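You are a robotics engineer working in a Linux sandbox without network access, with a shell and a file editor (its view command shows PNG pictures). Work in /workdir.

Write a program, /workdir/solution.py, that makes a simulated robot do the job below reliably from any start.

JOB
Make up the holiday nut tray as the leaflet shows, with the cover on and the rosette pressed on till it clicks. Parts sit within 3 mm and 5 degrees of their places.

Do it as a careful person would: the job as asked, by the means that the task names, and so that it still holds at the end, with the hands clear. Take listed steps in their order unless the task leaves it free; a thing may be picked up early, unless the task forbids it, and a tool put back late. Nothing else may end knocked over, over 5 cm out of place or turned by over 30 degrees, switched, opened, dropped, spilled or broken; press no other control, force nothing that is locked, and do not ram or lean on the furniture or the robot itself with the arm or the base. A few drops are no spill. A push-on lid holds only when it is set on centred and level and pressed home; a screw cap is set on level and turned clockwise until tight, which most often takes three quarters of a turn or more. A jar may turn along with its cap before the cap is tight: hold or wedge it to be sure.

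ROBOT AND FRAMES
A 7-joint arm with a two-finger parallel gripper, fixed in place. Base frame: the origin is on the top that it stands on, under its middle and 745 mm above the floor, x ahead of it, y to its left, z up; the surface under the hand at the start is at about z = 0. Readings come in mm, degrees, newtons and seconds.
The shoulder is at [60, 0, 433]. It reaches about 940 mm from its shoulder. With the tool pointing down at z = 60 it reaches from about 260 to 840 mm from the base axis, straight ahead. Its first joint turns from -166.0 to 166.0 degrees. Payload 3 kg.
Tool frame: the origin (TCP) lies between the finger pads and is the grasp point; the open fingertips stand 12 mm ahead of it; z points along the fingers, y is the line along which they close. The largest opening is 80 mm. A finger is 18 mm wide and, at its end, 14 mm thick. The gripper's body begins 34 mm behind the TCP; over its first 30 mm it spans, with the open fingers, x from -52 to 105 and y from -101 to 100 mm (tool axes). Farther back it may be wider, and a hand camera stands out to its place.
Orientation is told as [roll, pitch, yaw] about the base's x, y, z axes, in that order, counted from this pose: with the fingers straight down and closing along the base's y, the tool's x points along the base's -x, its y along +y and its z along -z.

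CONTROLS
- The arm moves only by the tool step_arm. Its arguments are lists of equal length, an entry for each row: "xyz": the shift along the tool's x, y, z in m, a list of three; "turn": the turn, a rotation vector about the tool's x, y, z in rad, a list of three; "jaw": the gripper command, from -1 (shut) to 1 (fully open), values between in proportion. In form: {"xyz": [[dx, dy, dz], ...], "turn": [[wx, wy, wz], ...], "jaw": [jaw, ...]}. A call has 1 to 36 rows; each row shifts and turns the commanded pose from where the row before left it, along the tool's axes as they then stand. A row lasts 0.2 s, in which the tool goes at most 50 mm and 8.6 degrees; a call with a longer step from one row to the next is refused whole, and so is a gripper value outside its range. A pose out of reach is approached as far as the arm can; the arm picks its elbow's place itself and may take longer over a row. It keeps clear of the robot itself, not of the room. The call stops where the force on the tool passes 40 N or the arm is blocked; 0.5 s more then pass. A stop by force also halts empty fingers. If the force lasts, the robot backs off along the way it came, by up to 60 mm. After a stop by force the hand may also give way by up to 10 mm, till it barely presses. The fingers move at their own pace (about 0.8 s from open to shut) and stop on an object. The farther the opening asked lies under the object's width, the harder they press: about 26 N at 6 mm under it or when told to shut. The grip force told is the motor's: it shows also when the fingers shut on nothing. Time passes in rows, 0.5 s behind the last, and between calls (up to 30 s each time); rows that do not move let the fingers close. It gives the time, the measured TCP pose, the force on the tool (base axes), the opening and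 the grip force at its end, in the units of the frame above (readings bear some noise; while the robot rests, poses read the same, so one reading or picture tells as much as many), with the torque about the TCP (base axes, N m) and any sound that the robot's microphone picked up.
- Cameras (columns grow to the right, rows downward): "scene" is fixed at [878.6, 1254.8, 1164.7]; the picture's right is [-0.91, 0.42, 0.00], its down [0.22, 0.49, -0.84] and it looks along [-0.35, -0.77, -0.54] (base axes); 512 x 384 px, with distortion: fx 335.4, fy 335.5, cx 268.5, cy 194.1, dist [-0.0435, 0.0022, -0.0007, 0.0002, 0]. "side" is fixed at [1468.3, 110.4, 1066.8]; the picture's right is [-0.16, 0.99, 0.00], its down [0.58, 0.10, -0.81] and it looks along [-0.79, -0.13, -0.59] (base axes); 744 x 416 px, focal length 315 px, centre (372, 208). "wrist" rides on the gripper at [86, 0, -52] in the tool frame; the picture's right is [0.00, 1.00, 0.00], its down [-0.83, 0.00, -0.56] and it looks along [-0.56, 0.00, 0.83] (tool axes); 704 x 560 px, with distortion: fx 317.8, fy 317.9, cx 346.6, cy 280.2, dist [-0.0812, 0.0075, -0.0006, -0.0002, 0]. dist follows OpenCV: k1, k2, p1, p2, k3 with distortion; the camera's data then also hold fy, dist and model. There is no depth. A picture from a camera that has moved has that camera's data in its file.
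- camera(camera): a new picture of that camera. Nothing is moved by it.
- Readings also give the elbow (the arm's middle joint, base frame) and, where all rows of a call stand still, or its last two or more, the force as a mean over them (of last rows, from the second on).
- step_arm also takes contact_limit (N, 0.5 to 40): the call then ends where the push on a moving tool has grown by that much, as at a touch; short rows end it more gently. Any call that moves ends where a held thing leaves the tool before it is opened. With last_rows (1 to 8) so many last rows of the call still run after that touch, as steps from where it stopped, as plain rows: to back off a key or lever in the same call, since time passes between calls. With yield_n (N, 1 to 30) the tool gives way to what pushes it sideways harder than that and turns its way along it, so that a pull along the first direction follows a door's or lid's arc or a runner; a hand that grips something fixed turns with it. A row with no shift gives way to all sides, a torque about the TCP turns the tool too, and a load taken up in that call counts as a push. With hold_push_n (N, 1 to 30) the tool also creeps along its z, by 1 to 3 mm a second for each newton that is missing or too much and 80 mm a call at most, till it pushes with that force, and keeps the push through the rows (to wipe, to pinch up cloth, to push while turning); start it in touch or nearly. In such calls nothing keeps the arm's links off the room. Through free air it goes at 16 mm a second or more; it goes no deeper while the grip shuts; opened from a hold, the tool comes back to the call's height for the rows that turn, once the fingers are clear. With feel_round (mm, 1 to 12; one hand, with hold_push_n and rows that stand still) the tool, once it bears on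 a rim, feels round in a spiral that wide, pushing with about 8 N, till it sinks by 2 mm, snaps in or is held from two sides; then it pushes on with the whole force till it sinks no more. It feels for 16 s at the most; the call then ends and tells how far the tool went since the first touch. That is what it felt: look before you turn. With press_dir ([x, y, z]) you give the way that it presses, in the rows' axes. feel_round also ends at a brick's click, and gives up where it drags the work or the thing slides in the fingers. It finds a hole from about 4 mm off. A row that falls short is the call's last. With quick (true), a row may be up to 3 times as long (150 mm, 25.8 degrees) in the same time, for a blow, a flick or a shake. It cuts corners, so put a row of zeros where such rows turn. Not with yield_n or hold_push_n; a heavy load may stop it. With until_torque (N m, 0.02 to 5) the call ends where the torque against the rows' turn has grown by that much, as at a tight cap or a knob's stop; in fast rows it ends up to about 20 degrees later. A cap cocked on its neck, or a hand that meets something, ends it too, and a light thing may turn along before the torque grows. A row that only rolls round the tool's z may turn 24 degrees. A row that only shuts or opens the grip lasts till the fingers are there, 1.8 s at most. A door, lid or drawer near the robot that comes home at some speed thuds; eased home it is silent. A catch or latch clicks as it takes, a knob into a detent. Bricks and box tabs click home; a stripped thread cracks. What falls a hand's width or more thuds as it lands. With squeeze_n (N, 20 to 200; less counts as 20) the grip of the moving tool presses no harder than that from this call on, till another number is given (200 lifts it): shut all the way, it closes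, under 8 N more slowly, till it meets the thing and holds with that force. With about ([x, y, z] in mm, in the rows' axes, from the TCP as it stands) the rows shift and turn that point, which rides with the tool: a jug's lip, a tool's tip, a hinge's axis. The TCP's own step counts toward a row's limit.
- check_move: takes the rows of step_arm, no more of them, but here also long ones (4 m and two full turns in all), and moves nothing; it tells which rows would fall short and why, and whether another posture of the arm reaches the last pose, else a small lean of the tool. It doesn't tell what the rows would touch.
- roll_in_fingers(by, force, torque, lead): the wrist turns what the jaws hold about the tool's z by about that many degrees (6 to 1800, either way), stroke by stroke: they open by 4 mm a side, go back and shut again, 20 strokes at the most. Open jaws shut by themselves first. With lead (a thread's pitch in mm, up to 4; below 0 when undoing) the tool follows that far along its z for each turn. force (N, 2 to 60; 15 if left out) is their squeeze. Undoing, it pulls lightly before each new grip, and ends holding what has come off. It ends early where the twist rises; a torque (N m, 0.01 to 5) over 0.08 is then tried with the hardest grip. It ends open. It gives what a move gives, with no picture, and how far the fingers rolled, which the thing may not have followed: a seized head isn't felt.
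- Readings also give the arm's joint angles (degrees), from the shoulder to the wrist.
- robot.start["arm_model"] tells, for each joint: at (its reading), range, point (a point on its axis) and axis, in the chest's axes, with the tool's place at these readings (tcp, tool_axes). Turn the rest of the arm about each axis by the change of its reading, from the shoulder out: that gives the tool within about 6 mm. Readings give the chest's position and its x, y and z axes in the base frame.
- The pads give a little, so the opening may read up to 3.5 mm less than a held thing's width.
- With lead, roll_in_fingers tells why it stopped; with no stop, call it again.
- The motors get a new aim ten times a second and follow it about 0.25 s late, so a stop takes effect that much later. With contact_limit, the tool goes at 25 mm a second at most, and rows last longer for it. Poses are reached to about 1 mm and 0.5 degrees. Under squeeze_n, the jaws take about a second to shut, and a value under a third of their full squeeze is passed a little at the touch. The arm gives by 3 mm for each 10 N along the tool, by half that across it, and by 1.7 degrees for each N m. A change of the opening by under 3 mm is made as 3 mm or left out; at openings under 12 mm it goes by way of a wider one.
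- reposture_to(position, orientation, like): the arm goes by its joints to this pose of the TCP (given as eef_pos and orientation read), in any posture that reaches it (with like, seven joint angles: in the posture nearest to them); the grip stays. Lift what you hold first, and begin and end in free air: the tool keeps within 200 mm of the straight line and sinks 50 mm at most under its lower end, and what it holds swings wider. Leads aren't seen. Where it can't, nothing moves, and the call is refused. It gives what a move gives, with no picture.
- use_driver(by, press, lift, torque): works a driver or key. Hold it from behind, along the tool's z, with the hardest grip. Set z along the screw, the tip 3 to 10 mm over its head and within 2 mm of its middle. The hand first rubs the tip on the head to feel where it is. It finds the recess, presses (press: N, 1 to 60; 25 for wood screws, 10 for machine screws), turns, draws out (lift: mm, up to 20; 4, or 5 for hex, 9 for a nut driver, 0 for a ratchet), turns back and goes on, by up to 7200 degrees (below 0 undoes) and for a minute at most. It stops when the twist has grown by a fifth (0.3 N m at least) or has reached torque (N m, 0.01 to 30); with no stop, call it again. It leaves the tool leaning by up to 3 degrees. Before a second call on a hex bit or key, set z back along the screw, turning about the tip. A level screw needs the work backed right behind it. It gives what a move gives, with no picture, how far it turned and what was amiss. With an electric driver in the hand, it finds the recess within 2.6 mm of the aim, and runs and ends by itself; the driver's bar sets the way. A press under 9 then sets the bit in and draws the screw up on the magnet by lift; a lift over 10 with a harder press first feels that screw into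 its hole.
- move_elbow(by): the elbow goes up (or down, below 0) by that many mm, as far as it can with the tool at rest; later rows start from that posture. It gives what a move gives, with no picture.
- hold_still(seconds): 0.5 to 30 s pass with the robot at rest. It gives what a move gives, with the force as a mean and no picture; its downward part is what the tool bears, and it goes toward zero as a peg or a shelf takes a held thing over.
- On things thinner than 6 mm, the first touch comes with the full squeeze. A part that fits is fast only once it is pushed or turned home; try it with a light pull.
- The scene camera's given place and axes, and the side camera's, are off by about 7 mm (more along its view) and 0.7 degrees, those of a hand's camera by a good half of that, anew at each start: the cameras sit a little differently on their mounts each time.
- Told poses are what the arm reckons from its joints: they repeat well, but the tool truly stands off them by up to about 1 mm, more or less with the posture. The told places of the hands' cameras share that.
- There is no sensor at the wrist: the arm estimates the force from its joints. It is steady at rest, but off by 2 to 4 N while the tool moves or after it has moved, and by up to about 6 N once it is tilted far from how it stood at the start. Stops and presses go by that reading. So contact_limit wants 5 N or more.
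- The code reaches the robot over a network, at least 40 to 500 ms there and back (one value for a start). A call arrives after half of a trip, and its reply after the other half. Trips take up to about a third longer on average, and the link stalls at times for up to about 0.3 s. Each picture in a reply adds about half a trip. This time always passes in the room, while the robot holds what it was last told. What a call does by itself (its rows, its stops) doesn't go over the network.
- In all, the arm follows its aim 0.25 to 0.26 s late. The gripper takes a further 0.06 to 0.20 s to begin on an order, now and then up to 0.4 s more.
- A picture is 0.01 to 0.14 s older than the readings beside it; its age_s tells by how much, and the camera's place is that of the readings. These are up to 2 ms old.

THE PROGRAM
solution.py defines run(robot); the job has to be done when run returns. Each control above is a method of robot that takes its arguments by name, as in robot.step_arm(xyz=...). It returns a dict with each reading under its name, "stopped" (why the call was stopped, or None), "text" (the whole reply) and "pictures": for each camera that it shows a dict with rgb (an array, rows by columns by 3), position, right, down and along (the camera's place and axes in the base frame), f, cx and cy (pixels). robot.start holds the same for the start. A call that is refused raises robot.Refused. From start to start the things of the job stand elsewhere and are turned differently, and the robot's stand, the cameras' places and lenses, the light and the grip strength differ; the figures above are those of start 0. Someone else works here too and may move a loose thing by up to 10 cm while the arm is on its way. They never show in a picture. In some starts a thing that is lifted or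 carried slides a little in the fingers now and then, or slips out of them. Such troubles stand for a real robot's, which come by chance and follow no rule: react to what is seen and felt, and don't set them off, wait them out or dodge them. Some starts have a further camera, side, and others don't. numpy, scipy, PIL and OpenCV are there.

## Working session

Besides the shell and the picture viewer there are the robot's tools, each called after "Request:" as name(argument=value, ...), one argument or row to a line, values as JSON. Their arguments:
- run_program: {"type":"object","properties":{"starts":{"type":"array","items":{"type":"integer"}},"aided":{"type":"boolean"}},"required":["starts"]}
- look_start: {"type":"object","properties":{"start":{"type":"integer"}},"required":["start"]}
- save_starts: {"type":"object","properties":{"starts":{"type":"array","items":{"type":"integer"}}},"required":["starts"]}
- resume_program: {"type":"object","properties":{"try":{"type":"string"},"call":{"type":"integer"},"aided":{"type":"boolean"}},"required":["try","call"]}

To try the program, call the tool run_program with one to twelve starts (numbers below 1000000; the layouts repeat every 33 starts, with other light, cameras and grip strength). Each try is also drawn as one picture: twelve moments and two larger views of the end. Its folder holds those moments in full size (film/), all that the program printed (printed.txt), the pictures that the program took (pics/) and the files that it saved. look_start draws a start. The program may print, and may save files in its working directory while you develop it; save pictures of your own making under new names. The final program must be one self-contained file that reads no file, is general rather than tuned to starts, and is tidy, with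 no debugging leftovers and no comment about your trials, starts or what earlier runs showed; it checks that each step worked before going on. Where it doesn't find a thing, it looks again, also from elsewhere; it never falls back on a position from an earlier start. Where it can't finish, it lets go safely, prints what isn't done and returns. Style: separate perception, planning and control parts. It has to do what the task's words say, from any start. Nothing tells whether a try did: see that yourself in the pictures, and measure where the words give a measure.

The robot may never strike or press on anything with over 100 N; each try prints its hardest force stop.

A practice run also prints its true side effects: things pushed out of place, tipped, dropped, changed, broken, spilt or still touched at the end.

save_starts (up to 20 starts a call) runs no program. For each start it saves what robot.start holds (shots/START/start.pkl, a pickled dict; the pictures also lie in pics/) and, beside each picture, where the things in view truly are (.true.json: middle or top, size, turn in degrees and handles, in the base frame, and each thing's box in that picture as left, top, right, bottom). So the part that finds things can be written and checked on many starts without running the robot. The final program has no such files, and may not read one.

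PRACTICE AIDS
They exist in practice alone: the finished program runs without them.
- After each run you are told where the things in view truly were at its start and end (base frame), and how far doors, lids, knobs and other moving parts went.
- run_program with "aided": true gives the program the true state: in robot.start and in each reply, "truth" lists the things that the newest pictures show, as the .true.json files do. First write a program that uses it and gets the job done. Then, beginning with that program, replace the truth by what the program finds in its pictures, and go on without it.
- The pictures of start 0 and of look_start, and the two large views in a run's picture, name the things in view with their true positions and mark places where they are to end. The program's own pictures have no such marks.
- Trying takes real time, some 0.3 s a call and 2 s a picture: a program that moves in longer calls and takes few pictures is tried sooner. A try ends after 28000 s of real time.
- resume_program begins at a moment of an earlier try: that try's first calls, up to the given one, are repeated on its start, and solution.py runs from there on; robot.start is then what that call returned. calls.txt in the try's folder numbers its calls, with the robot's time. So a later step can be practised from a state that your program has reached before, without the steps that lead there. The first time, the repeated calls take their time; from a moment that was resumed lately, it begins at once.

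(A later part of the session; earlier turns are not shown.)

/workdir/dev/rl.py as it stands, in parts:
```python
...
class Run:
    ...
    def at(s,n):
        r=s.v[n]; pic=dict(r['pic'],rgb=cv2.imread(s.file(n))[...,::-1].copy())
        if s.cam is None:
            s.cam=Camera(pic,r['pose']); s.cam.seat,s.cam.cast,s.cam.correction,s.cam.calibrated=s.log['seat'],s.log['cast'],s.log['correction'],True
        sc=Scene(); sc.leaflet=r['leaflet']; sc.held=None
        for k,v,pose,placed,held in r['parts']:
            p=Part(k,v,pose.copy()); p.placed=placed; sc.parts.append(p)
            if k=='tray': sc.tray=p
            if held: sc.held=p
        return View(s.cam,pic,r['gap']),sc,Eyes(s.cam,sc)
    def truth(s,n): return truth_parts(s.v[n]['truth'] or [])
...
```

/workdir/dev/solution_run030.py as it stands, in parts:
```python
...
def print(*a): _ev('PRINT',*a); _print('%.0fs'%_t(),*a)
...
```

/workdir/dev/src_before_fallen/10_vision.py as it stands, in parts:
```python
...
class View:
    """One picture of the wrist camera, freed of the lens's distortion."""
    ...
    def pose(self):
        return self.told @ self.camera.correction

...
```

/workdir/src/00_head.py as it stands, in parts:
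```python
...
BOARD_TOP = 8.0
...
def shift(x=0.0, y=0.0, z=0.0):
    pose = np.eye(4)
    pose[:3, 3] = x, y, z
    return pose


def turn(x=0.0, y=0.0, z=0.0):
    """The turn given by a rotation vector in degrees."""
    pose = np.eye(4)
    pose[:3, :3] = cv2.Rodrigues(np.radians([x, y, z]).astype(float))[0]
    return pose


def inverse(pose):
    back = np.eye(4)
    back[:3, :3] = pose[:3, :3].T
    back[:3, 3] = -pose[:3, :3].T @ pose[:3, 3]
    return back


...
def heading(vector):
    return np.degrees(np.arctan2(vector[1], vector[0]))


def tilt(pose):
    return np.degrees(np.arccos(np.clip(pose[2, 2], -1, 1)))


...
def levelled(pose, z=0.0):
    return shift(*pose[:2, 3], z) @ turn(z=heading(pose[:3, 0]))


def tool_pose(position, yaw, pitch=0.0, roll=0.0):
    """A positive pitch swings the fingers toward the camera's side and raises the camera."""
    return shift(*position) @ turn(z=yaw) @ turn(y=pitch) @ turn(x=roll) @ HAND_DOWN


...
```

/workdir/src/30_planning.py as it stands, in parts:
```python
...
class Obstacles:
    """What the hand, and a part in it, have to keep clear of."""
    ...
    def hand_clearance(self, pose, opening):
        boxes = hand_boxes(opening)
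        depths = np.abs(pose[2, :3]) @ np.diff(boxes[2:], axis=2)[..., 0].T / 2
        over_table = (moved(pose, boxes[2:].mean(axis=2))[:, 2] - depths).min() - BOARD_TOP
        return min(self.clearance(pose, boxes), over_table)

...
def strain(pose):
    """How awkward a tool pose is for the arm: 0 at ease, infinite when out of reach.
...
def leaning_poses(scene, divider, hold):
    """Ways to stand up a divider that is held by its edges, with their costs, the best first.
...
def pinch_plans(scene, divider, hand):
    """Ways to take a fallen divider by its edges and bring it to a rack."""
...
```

Request:
run_program(
  starts=[45,25,54],
  aided=true,
)

```text
start 45: the program ran to its end; ended at 429 s after 264 calls; force stops 0; side effects: none; picture: runs/031_start45/film.png
truly, at the start (base frame, mm): marble tray middle [481.0, 24.0, 18.0], turned -135.0 degrees; long divider middle [605.0, 158.0, 19.0], turned -45.0 degrees; short divider middle [381.0, -115.0, 19.0], turned -45.0 degrees; long divider middle [578.0, 132.0, 19.0], turned -45.0 degrees; short divider middle [354.0, -142.0, 19.0], turned -45.0 degrees; hazelnut cup middle [813.0, 264.0, 27.0], turned -98.0 degrees; chickpea cup middle [668.0, 339.0, 27.0], turned -149.0 degrees; pistachio cup middle [753.0, 136.0, 27.0], turned -131.0 degrees; raisin cup middle [564.0, 301.0, 27.0], turned 149.0 degrees; turkish delight cup middle [732.0, 387.0, 27.0], turned -164.0 degrees; raisin cup middle [771.0, 204.0, 27.0], turned -135.0 degrees; pistachio cup middle [768.0, 321.0, 27.0], turned -135.0 degrees; chickpea cup middle [617.0, 250.0, 27.0], turned -111.0 degrees; hazelnut cup middle [564.0, 455.0, 19.0], turned 12.0 degrees; tray cover middle [223.0, -223.0, 42.0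], turned -135.0 degrees; rosette middle [268.0, -29.0, 19.0], turned -135.0 degrees
truly, at the end (base frame, mm): marble tray middle [481.0, 24.0, 18.0], turned -135.0 degrees; long divider middle [501.0, 4.0, 25.0], turned 45.0 degrees; short divider middle [381.0, -115.0, 19.0], turned -45.0 degrees; long divider middle [461.0, 44.0, 25.0], turned -135.0 degrees; short divider middle [406.0, -103.0, 6.0], turned -45.0 degrees; hazelnut cup middle [813.0, 264.0, 27.0], turned -98.0 degrees; chickpea cup middle [667.0, 339.0, 27.0], turned -149.0 degrees; pistachio cup middle [753.0, 136.0, 27.0], turned -131.0 degrees; raisin cup middle [563.0, 300.0, 27.0], turned 150.0 degrees; turkish delight cup middle [732.0, 387.0, 27.0], turned -164.0 degrees; raisin cup middle [771.0, 204.0, 27.0], turned -135.0 degrees; pistachio cup middle [768.0, 321.0, 27.0], turned -135.0 degrees; chickpea cup middle [617.0, 250.0, 27.0], turned -111.0 degrees; hazelnut cup middle [564.0, 455.0, 19.0], turned 12.0 degrees; tray cover middle [223.0, -223.0, 42.0], turned -135.0 degrees; rosette middle [268.0, -29.0, 19.0], turned -135.0 degrees
82s Setback: the long divider slipped out of the fingers.
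194s Setback: the long divider slipped out of the fingers.
333s Setback: the short divider slipped out of the fingers.
354s Setback: no way was found to take the short divider.
368s Setback: no way was found to take the short divider.
386s Setback: no way was found to take the short divider.
404s Setback: no way was found to take the short divider.
422s Setback: no way was found to take the short divider.
426s Stopping: the short divider could not be put in its place.
429s Not done: short divider, short divider, red cup, blue cup, green cup, white cup, purple cup, white cup, green cup, blue cup, red cup, cover, rosette.
JUDGE BAD worst 467.6 short divider 179.7, short divider 118.3, red cup 340.6, blue cup 283.0, green cup 340.2, white cup 233.7, purple cup 441.4, white cup 345.6, green cup 268.4, blue cup 256.1, red cup 467.6, cover 357.2, rosette 229.2
calls 263 pics 58 cpu 62

start 25: the program ran to its end; ended at 249 s after 134 calls; force stops 0; side effects: none; picture: runs/031_start25/film.png
truly, at the start (base frame, mm): marble tray middle [286.0, 41.0, 18.0], turned -94.0 degrees; long divider middle [316.0, 240.0, 19.0], turned 0.0 degrees; short divider middle [351.0, -112.0, 19.0], turned 0.0 degrees; long divider middle [316.0, 202.0, 19.0], turned 0.0 degrees; short divider middle [351.0, -150.0, 19.0], turned 0.0 degrees; hazelnut cup middle [433.0, 411.0, 27.0], turned 52.0 degrees; chickpea cup middle [102.0, 413.0, 19.0], turned -144.0 degrees; pistachio cup middle [401.0, 310.0, 27.0], turned -90.0 degrees; raisin cup middle [165.0, 306.0, 23.0], turned -50.0 degrees; turkish delight cup middle [464.0, 494.0, 24.0], turned -138.0 degrees; raisin cup middle [331.0, 318.0, 27.0], turned 5.0 degrees; pistachio cup middle [304.0,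 494.0, 27.0], turned -159.0 degrees; chickpea cup middle [255.0, 314.0, 27.0], turned -146.0 degrees; hazelnut cup middle [228.0, 463.0, 27.0], turned 73.0 degrees; tray cover middle [377.0, -301.0, 42.0], turned 177.0 degrees; rosette middle [210.0, -131.0, 19.0], turned -90.0 degrees
truly, at the end (base frame, mm): marble tray middle [339.0, 38.0, 18.0], turned -94.0 degrees; long divider middle [362.0, 135.0, 38.0], turned 49.0 degrees; short divider middle [351.0, -112.0, 19.0], turned 0.0 degrees; long divider middle [316.0, 202.0, 19.0], turned 0.0 degrees; short divider middle [351.0, -150.0, 19.0], turned 0.0 degrees; hazelnut cup middle [433.0, 411.0, 27.0], turned 52.0 degrees; chickpea cup middle [102.0, 413.0, 19.0], turned -144.0 degrees; pistachio cup middle [401.0, 310.0, 27.0], turned -90.0 degrees; raisin cup middle [164.0, 306.0, 23.0], turned -50.0 degrees; turkish delight cup middle [464.0, 494.0, 24.0], turned -138.0 degrees; raisin cup middle [331.0, 318.0, 27.0], turned 5.0 degrees; pistachio cup middle [304.0, 494.0, 27.0], turned -159.0 degrees; chickpea cup middle [255.0, 314.0, 27.0], turned -146.0 degrees; hazelnut cup middle [228.0, 463.0, 27.0], turned 73.0 degrees; tray cover middle [377.0, -301.0, 42.0], turned 177.0 degrees; rosette middle [210.0, -131.0, 19.0], turned -90.0 degrees
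112s Setback: the long divider slipped out of the fingers.
151s Setback: the long divider slipped out of the fingers.
197s Setback: no way was found to take the long divider.
216s Setback: no way was found to take the long divider.
225s Setback: no way was found to take the long divider.
243s Setback: no way was found to take the long divider.
246s Stopping: the long divider could not be put in its place.
248s Not done: long divider, long divider, short divider, short divider, red cup, blue cup, green cup, white cup, purple cup, white cup, green cup, blue cup, red cup, cover, rosette.
JUDGE BAD worst 472.9 long divider 100.0, long divider 108.8, short divider 182.3, short divider 119.1, red cup 314.9, blue cup 313.5, green cup 340.0, white cup 216.6, purple cup 472.9, white cup 343.9, green cup 234.1, blue cup 273.4, red cup 459.9, cover 341.2, rosette 222.6
calls 133 pics 32 cpu 30

start 54: the program ran to its end; ended at 188 s after 117 calls; force stops 0; side effects: none; picture: runs/031_start54/film.png
truly, at the start (base frame, mm): marble tray middle [448.0, 47.0, 18.0], turned -136.0 degrees; long divider middle [605.0, 159.0, 19.0], turned -45.0 degrees; short divider middle [381.0, -115.0, 19.0], turned -45.0 degrees; long divider middle [578.0, 132.0, 19.0], turned -45.0 degrees; short divider middle [354.0, -142.0, 19.0], turned -45.0 degrees; hazelnut cup middle [711.0, 265.0, 27.0], turned -135.0 degrees; chickpea cup middle [689.0, 371.0, 27.0], turned 62.0 degrees; pistachio cup middle [721.0, 166.0, 27.0], turned 45.0 degrees; raisin cup middle [576.0, 276.0, 27.0], turned -64.0 degrees; turkish delight cup middle [828.0, 261.0, 27.0], turned -135.0 degrees; raisin cup middle [771.0, 205.0, 27.0], turned -135.0 degrees; pistachio cup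 middle [768.0, 321.0, 27.0], turned -135.0 degrees; chickpea cup middle [655.0, 208.0, 27.0], turned -135.0 degrees; hazelnut cup middle [478.0, 429.0, 19.0], turned 119.0 degrees; tray cover middle [223.0, -223.0, 42.0], turned -135.0 degrees; rosette middle [268.0, -29.0, 19.0], turned -135.0 degrees
truly, at the end (base frame, mm): marble tray middle [448.0, 47.0, 18.0], turned -136.0 degrees; long divider middle [578.0, 126.0, 32.0], turned -19.0 degrees; short divider middle [381.0, -115.0, 19.0], turned -45.0 degrees; long divider middle [579.0, 132.0, 19.0], turned -45.0 degrees; short divider middle [354.0, -142.0, 19.0], turned -45.0 degrees; hazelnut cup middle [711.0, 265.0, 27.0], turned -135.0 degrees; chickpea cup middle [689.0, 371.0, 27.0], turned 62.0 degrees; pistachio cup middle [721.0, 166.0, 27.0], turned 45.0 degrees; raisin cup middle [576.0, 276.0, 27.0], turned -64.0 degrees; turkish delight cup middle [828.0, 261.0, 27.0], turned -135.0 degrees; raisin cup middle [771.0, 205.0, 27.0], turned -135.0 degrees; pistachio cup middle [768.0, 321.0, 27.0], turned -135.0 degrees; chickpea cup middle [655.0, 208.0, 27.0], turned -135.0 degrees; hazelnut cup middle [478.0, 429.0, 19.0], turned 119.0 degrees; tray cover middle [223.0, -223.0, 42.0], turned -135.0 degrees; rosette middle [268.0, -29.0, 19.0], turned -135.0 degrees
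84s Setback: the long divider slipped out of the fingers.
116s Setback: no way was found to take the long divider.
133s Setback: no way was found to take the long divider.
150s Setback: no way was found to take the long divider.
167s Setback: no way was found to take the long divider.
184s Setback: no way was found to take the long divider.
186s Stopping: the long divider could not be put in its place.
188s Not done: long divider, long divider, short divider, short divider, red cup, blue cup, green cup, white cup, purple cup, white cup, green cup, blue cup, red cup, cover, rosette.
JUDGE BAD worst 436.2 long divider 148.6, long divider 161.0, short divider 205.1, short divider 146.7, red cup 278.4, blue cup 262.4, green cup 346.3, white cup 202.0, purple cup 436.2, white cup 324.2, green cup 268.7, blue cup 274.3, red cup 402.7, cover 351.5, rosette 206.2
calls 116 pics 33 cpu 38
```

```bash
cd /workdir; f() { W=150 ./ev $1 $2 $3 'check|stock|fit (tray|\w+ cup|rosette)|SITS' | sed 's/doubt [^ ]* //'; }; f 031_start45 78 356; echo; f 031_start25 105 200; echo; f 031_start54 80 118
```

```text
 78.8 #53 INJECT drop row 7 15
 82.5 #54 PRINT Setback: the long divider slipped out of the fingers.
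 96.4 #64 recognise long divider True 3 [559.3,80.9,38.4] err[0.3,-0.1,0.4] tilt 86.1/83 dyaw 0.3
 96.4 #65 ASIDE tilt86->90 long divider cost32 [513,9,52,-5,-8,4] -> [574,18,30,117,0,0] 44
 102.8 #68 fit long divider q0.86 [0.89,0.9,0.8] shown1.00 moved [0.8,0.3,0.4,0,0.1,-0.1] err[1.2,0.4,0.2] tilt 86.1/83 dyaw 0.2
 102.8 #69 ASIDE tilt86->90 long divider cost32 [505,9,51,-5,-8,4] -> [578,17,30,118,0,0] 44
 123.8 #79 stop row 9: contact [613.9,166.8,28] F [0.4,0.2,1.8] gap 20.9
 128.7 #82 stop row 10: contact [611.5,164.2,20.5] F [-1.1,0.4,2.6] gap 39.8
 138.5 #88 plan long divider cost-177 [581,16,25,119,0,0] -> [433,-1,31,46,0,0] 24
 139.7 #91 fit long divider q0.80 [0.98,0.67,0.77] shown0.71 moved [1.8,-0.4,0,0,0,0.1] err[-0.7,-0.4,0] tilt 0.0/0 dyaw 0.0
 139.7 #92 plan long divider cost-176 [581,15,25,120,0,0] -> [433,-1,31,46,0,0] 24
 153.0 #99 hand long divider q0.81 [0.96,0,0.67] slid [0.9,0.4,-0.1,0,0,0] err[-0.2,0.4,0.5] tilt 0.1/0 dyaw -0.3 gap 2.
 169.5 #104 stop row 10: contact [493,-4.5,31] F [1.2,-0.8,2.6] gap 2.4
 178.3 #110 plan long divider cost-110 [541,13,23,122,0,-4] -> [394,5,32,40,0,0] 16
 180.7 #113 fit long divider q0.63 [0.75,0.8,0.33] shown0.71 moved [0.5,0.7,2.4,4.3,0.1,0.5] err[0.4,0.8,0] tilt 0.1/0 dyaw 0.4
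 180.7 #114 plan long divider cost-129 [541,13,25,122,0,0] -> [394,5,32,40,0,0] 24
 190.3 #119 INJECT drop row 9 15
 193.9 #120 PRINT Setback: the long divider slipped out of the fingers.
 208.1 #130 recognise long divider False 3 [461.3,43.2,19] err[-37.7,-25.8,-28] tilt 0.0/0 dyaw -27.5
 221.3 #136 recognise long divider False 5 [461.3,43.2,19] err[-37.7,-25.8,-28] tilt 0.0/0 dyaw -27.5
 228.9 #138 POSTURE True [-105,0,108,125,-37,0,-104] [-92,0,95,125,-36,0,-106]
 232.5 #139 POSTURE True [2,20,0,75,0,85,-141] [1,20,2,75,-1,85,-140]
 267.7 #173 recognise long divider True 11 [499,68.5,46.7] err[0,-0.5,-0.3] tilt 0.2/0 dyaw 0.4
 267.7 #174 plan long divider cost-39 [439,7,53,66,0,0] -> [394,5,32,40,0,0] 24
 281.0 #177 fit long divider q0.96 [0.96] shown1.00 moved [-1.1,0.6,0,0,0,-0.2] err[-0.9,-1.4,-0.3] tilt 0.2/0 dyaw 0.2
 281.0 #178 plan long divider cost-42 [438,7,53,66,0,0] -> [394,5,32,40,0,0] 24
 291.3 #185 hand long divider q0.82 [0.98,0,0.67] slid [1.8,0,0,0,0,0] err[0.2,0,-0.3] tilt 0.1/0 dyaw 0.3 gap 2.5
 308.6 #191 stop row 11: contact [451.9,34.9,31] F [1.4,-0.4,1.9] gap 2.4
 317.3 #197 plan short divider cost-181 [329,-26,25,161,0,0] -> [447,6,31,130,0,0] 16
 320.0 #200 fit short divider q0.69 [0.97,0.42,0.67] shown1.00 moved [0.5,0.8,0.4,-0.5,0.2,0.1] err[-0.2,-0.5,0] tilt 0.0/0 dyaw -0.0
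 320.0 #201 plan short divider cost-179 [328,-26,25,161,0,0] -> [447,6,31,130,0,0] 16
 330.0 #206 INJECT drop row 1 12
 333.1 #207 PRINT Setback: the short divider slipped out of the fingers.
 345.0 #217 recognise short divider True 3 [406.7,-102.3,6.3] err[0.7,0.7,0.3] tilt 105.3/112 dyaw -0.0
 351.2 #219 POSTURE True [34,0,-28,125,6,0,-5] [32,0,-25,125,7,0,-5]
 354.0 #220 POSTURE True [6,20,0,75,0,85,1] [7,20,-1,75,0,85,1]
 354.0 #220 PRINT Setback: no way was found to take the short divider.

 110.4 #62 stop row 5: the held thing left the tool [307,239.2,58.2] F [-0.3,-1,0.2] gap 0.0
 112.0 #62 PRINT Setback: the long divider slipped out of the fingers.
 131.1 #72 recognise long divider True 3 [315.6,239.2,20.3] err[-0.4,-0.8,1.3] tilt 0.9/0 dyaw -0.1
 131.1 #73 plan long divider cost-175 [343,44,26,-44,0,1] -> [291,5,31,81,0,0] 24
 136.3 #76 fit long divider q0.75 [0.98,0.76,0.5] shown0.71 moved [0.4,0.4,-1.3,-0.9,0,-0.1] err[0,-0.2,0] tilt 0.0/0 dyaw -0.2
 136.3 #77 plan long divider cost-178 [344,44,25,-44,0,0] -> [291,5,31,81,0,0] 24
 147.3 #82 INJECT drop row 7 15
 151.4 #83 PRINT Setback: the long divider slipped out of the fingers.
 167.3 #93 recognise long divider True 3 [345.7,135.2,37.4] err[-0.3,-0.8,-0.6] tilt 79.4/90 dyaw -0.3
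 173.2 #95 POSTURE True [-54,0,74,125,49,0,-35] [-51,0,70,125,48,1,-34]
 176.2 #96 POSTURE True [20,20,0,75,0,85,14] [20,20,0,75,0,85,15]
 197.0 #106 PRINT Setback: no way was found to take the long divider.

 80.1 #53 INJECT drop row 4 15
 83.7 #54 PRINT Setback: the long divider slipped out of the fingers.
 98.0 #64 recognise long divider True 3 [578.7,125.8,34.6] err[0.7,-0.2,2.6] tilt 103.8/96 dyaw 0.3
 116.5 #73 recognise long divider True 3 [578.8,126.8,33.8] err[0.8,0.8,1.8] tilt 103.4/96 dyaw 0.1
 116.5 #73 PRINT Setback: no way was found to take the long divider.
```

```bash
cd /workdir/dev
python3 - <<'EOF'
s=open('rl.py').read()
if 'sc.racks' not in s:
    s=s.replace("        return View(s.cam","        r0=next((r for r in s.v.values() if sum(p[0]=='divider' for p in r['parts'])==4),None); sc.racks=[levelled(p[2],BOARD_TOP) for p in r0['parts'] if p[0]=='divider'] if r0 else []\n        return View(s.cam")
    open('rl.py','w').write(s)
EOF
cat > t_pinch.py <<'EOF'
from rl import *
for name,after in (('031_start45',217),('031_start25',93),('031_start54',64)):
    R=Run(name); n=min(k for k in R.v if k>after); v,sc,e=R.at(n)
    d=[p for p in sc.parts if p.kind=='divider' and p.has_fallen][0]
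    print(name,n,d,d.middle,tilt(d.pose),'slope',np.degrees(np.arcsin(d.pose[2,0])),len(pinch_plans(sc,d,v.tool)))
    ob=Obstacles(sc,[d]); L,A=d.pose[:3,0],d.pose[:3,2]
    slope,roll=np.degrees(np.arcsin([-L[2],A[2]])); side=np.sign(np.cross(L,A)[2])
    for rr in (np.clip(roll,-20,20),0):
        fr=shift(*d.middle)@turn(z=heading(L))@turn(y=slope)@turn(x=side*rr)
        print(' roll %.0f'%rr,[[(round(ob.hand_clearance(fr@tool_pose((x,0,12.5),yaw),36),1),round(min(99,strain(fr@tool_pose((x,0,12.5),yaw))))) for x in (-36,-18,0,18,36)] for yaw in (0,180)].__repr__().replace('np.float64',''))
        t=fr@tool_pose((0,0,12.5),0)
        print('   lean',[round(w[0]) for w in leaning_poses(sc,d,inverse(t)@d.pose)],[round(w[0]) for w in leaning_poses(sc,d,inverse(t@turn(z=180))@d.pose)])
EOF
python3 t_pinch.py
```

```text
031_start45 224 short divider [ 406.67 -102.28    6.26] 105.31195501261777 slope 0.014256871608930135 0
 roll -15 [[((-17.3), 0), ((-6.6), 0), ((-7.4), 0), ((-7.4), 0), ((-5.5), 0)], [((-7.7), 0), ((-5.4), 0), ((-7.4), 0), ((-7.4), 0), ((-5.5), 0)]]
   lean [7, 13] [7, 13]
 roll 0 [[((-17.4), 0), ((-4.9), 0), ((-4.9), 0), ((-4.9), 0), ((-5.0), 0)], [((-4.9), 0), ((-4.9), 0), ((-4.9), 0), ((-4.9), 0), ((-5.0), 0)]]
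   lean [7, 14] [7, 14]
031_start25 100 long divider [345.7  135.21  37.43] 79.42222185665452 slope 0.6689151555178657 0
 roll 11 [[((7.3), 0), ((4.9), 0), ((1.9), 0), ((-2.8), 0), ((-3.0), 0)], [((7.3), 99), ((4.9), 99), ((1.9), 99), ((-2.8), 99), ((-3.0), 99)]]
   lean [] []
 roll 0 [[((1.5), 0), ((1.5), 0), ((1.8), 0), ((2.0), 0), ((2.2), 0)], [((1.5), 99), ((1.5), 99), ((1.8), 99), ((2.0), 99), ((2.2), 24)]]
   lean [] []
031_start54 67 long divider [578.7 125.8  34.6] 103.83304802032947 slope -3.3574984907917664 0
 roll -14 [[((1.8), 0), ((2.7), 0), ((8.2), 0), ((7.4), 0), ((7.1), 0)], [((1.8), 0), ((2.7), 0), ((8.2), 0), ((7.4), 0), ((7.1), 0)]]
   lean [] []
 roll 0 [[((1.2), 0), ((3.5), 0), ((10.4), 0), ((9.8), 0), ((3.2), 0)], [((1.2), 0), ((3.5), 0), ((10.4), 0), ((9.8), 0), ((3.2), 0)]]
   lean [] []
```

```bash
cd /workdir && ls && wc -l src/* && cat mk
```

```text
dev
ev
lay.py
mk
pics
runs
shots
solution.py
src
start0
sum
   309 src/00_head.py
   322 src/10_vision.py
   367 src/20_detect.py
   201 src/25_eyes.py
   495 src/30_planning.py
   100 src/40_control.py
   591 src/50_job.py
  2385 total
#!/bin/bash
cd /workdir; if [ "$1" = final ]; then python3 dev/build.py; else python3 dev/build.py src/*.py dev/hooks.py; fi | sed 's/.*\] //'; python3 -c "import solution"; python3 -m pyflakes solution.py 2>/dev/null | head
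```

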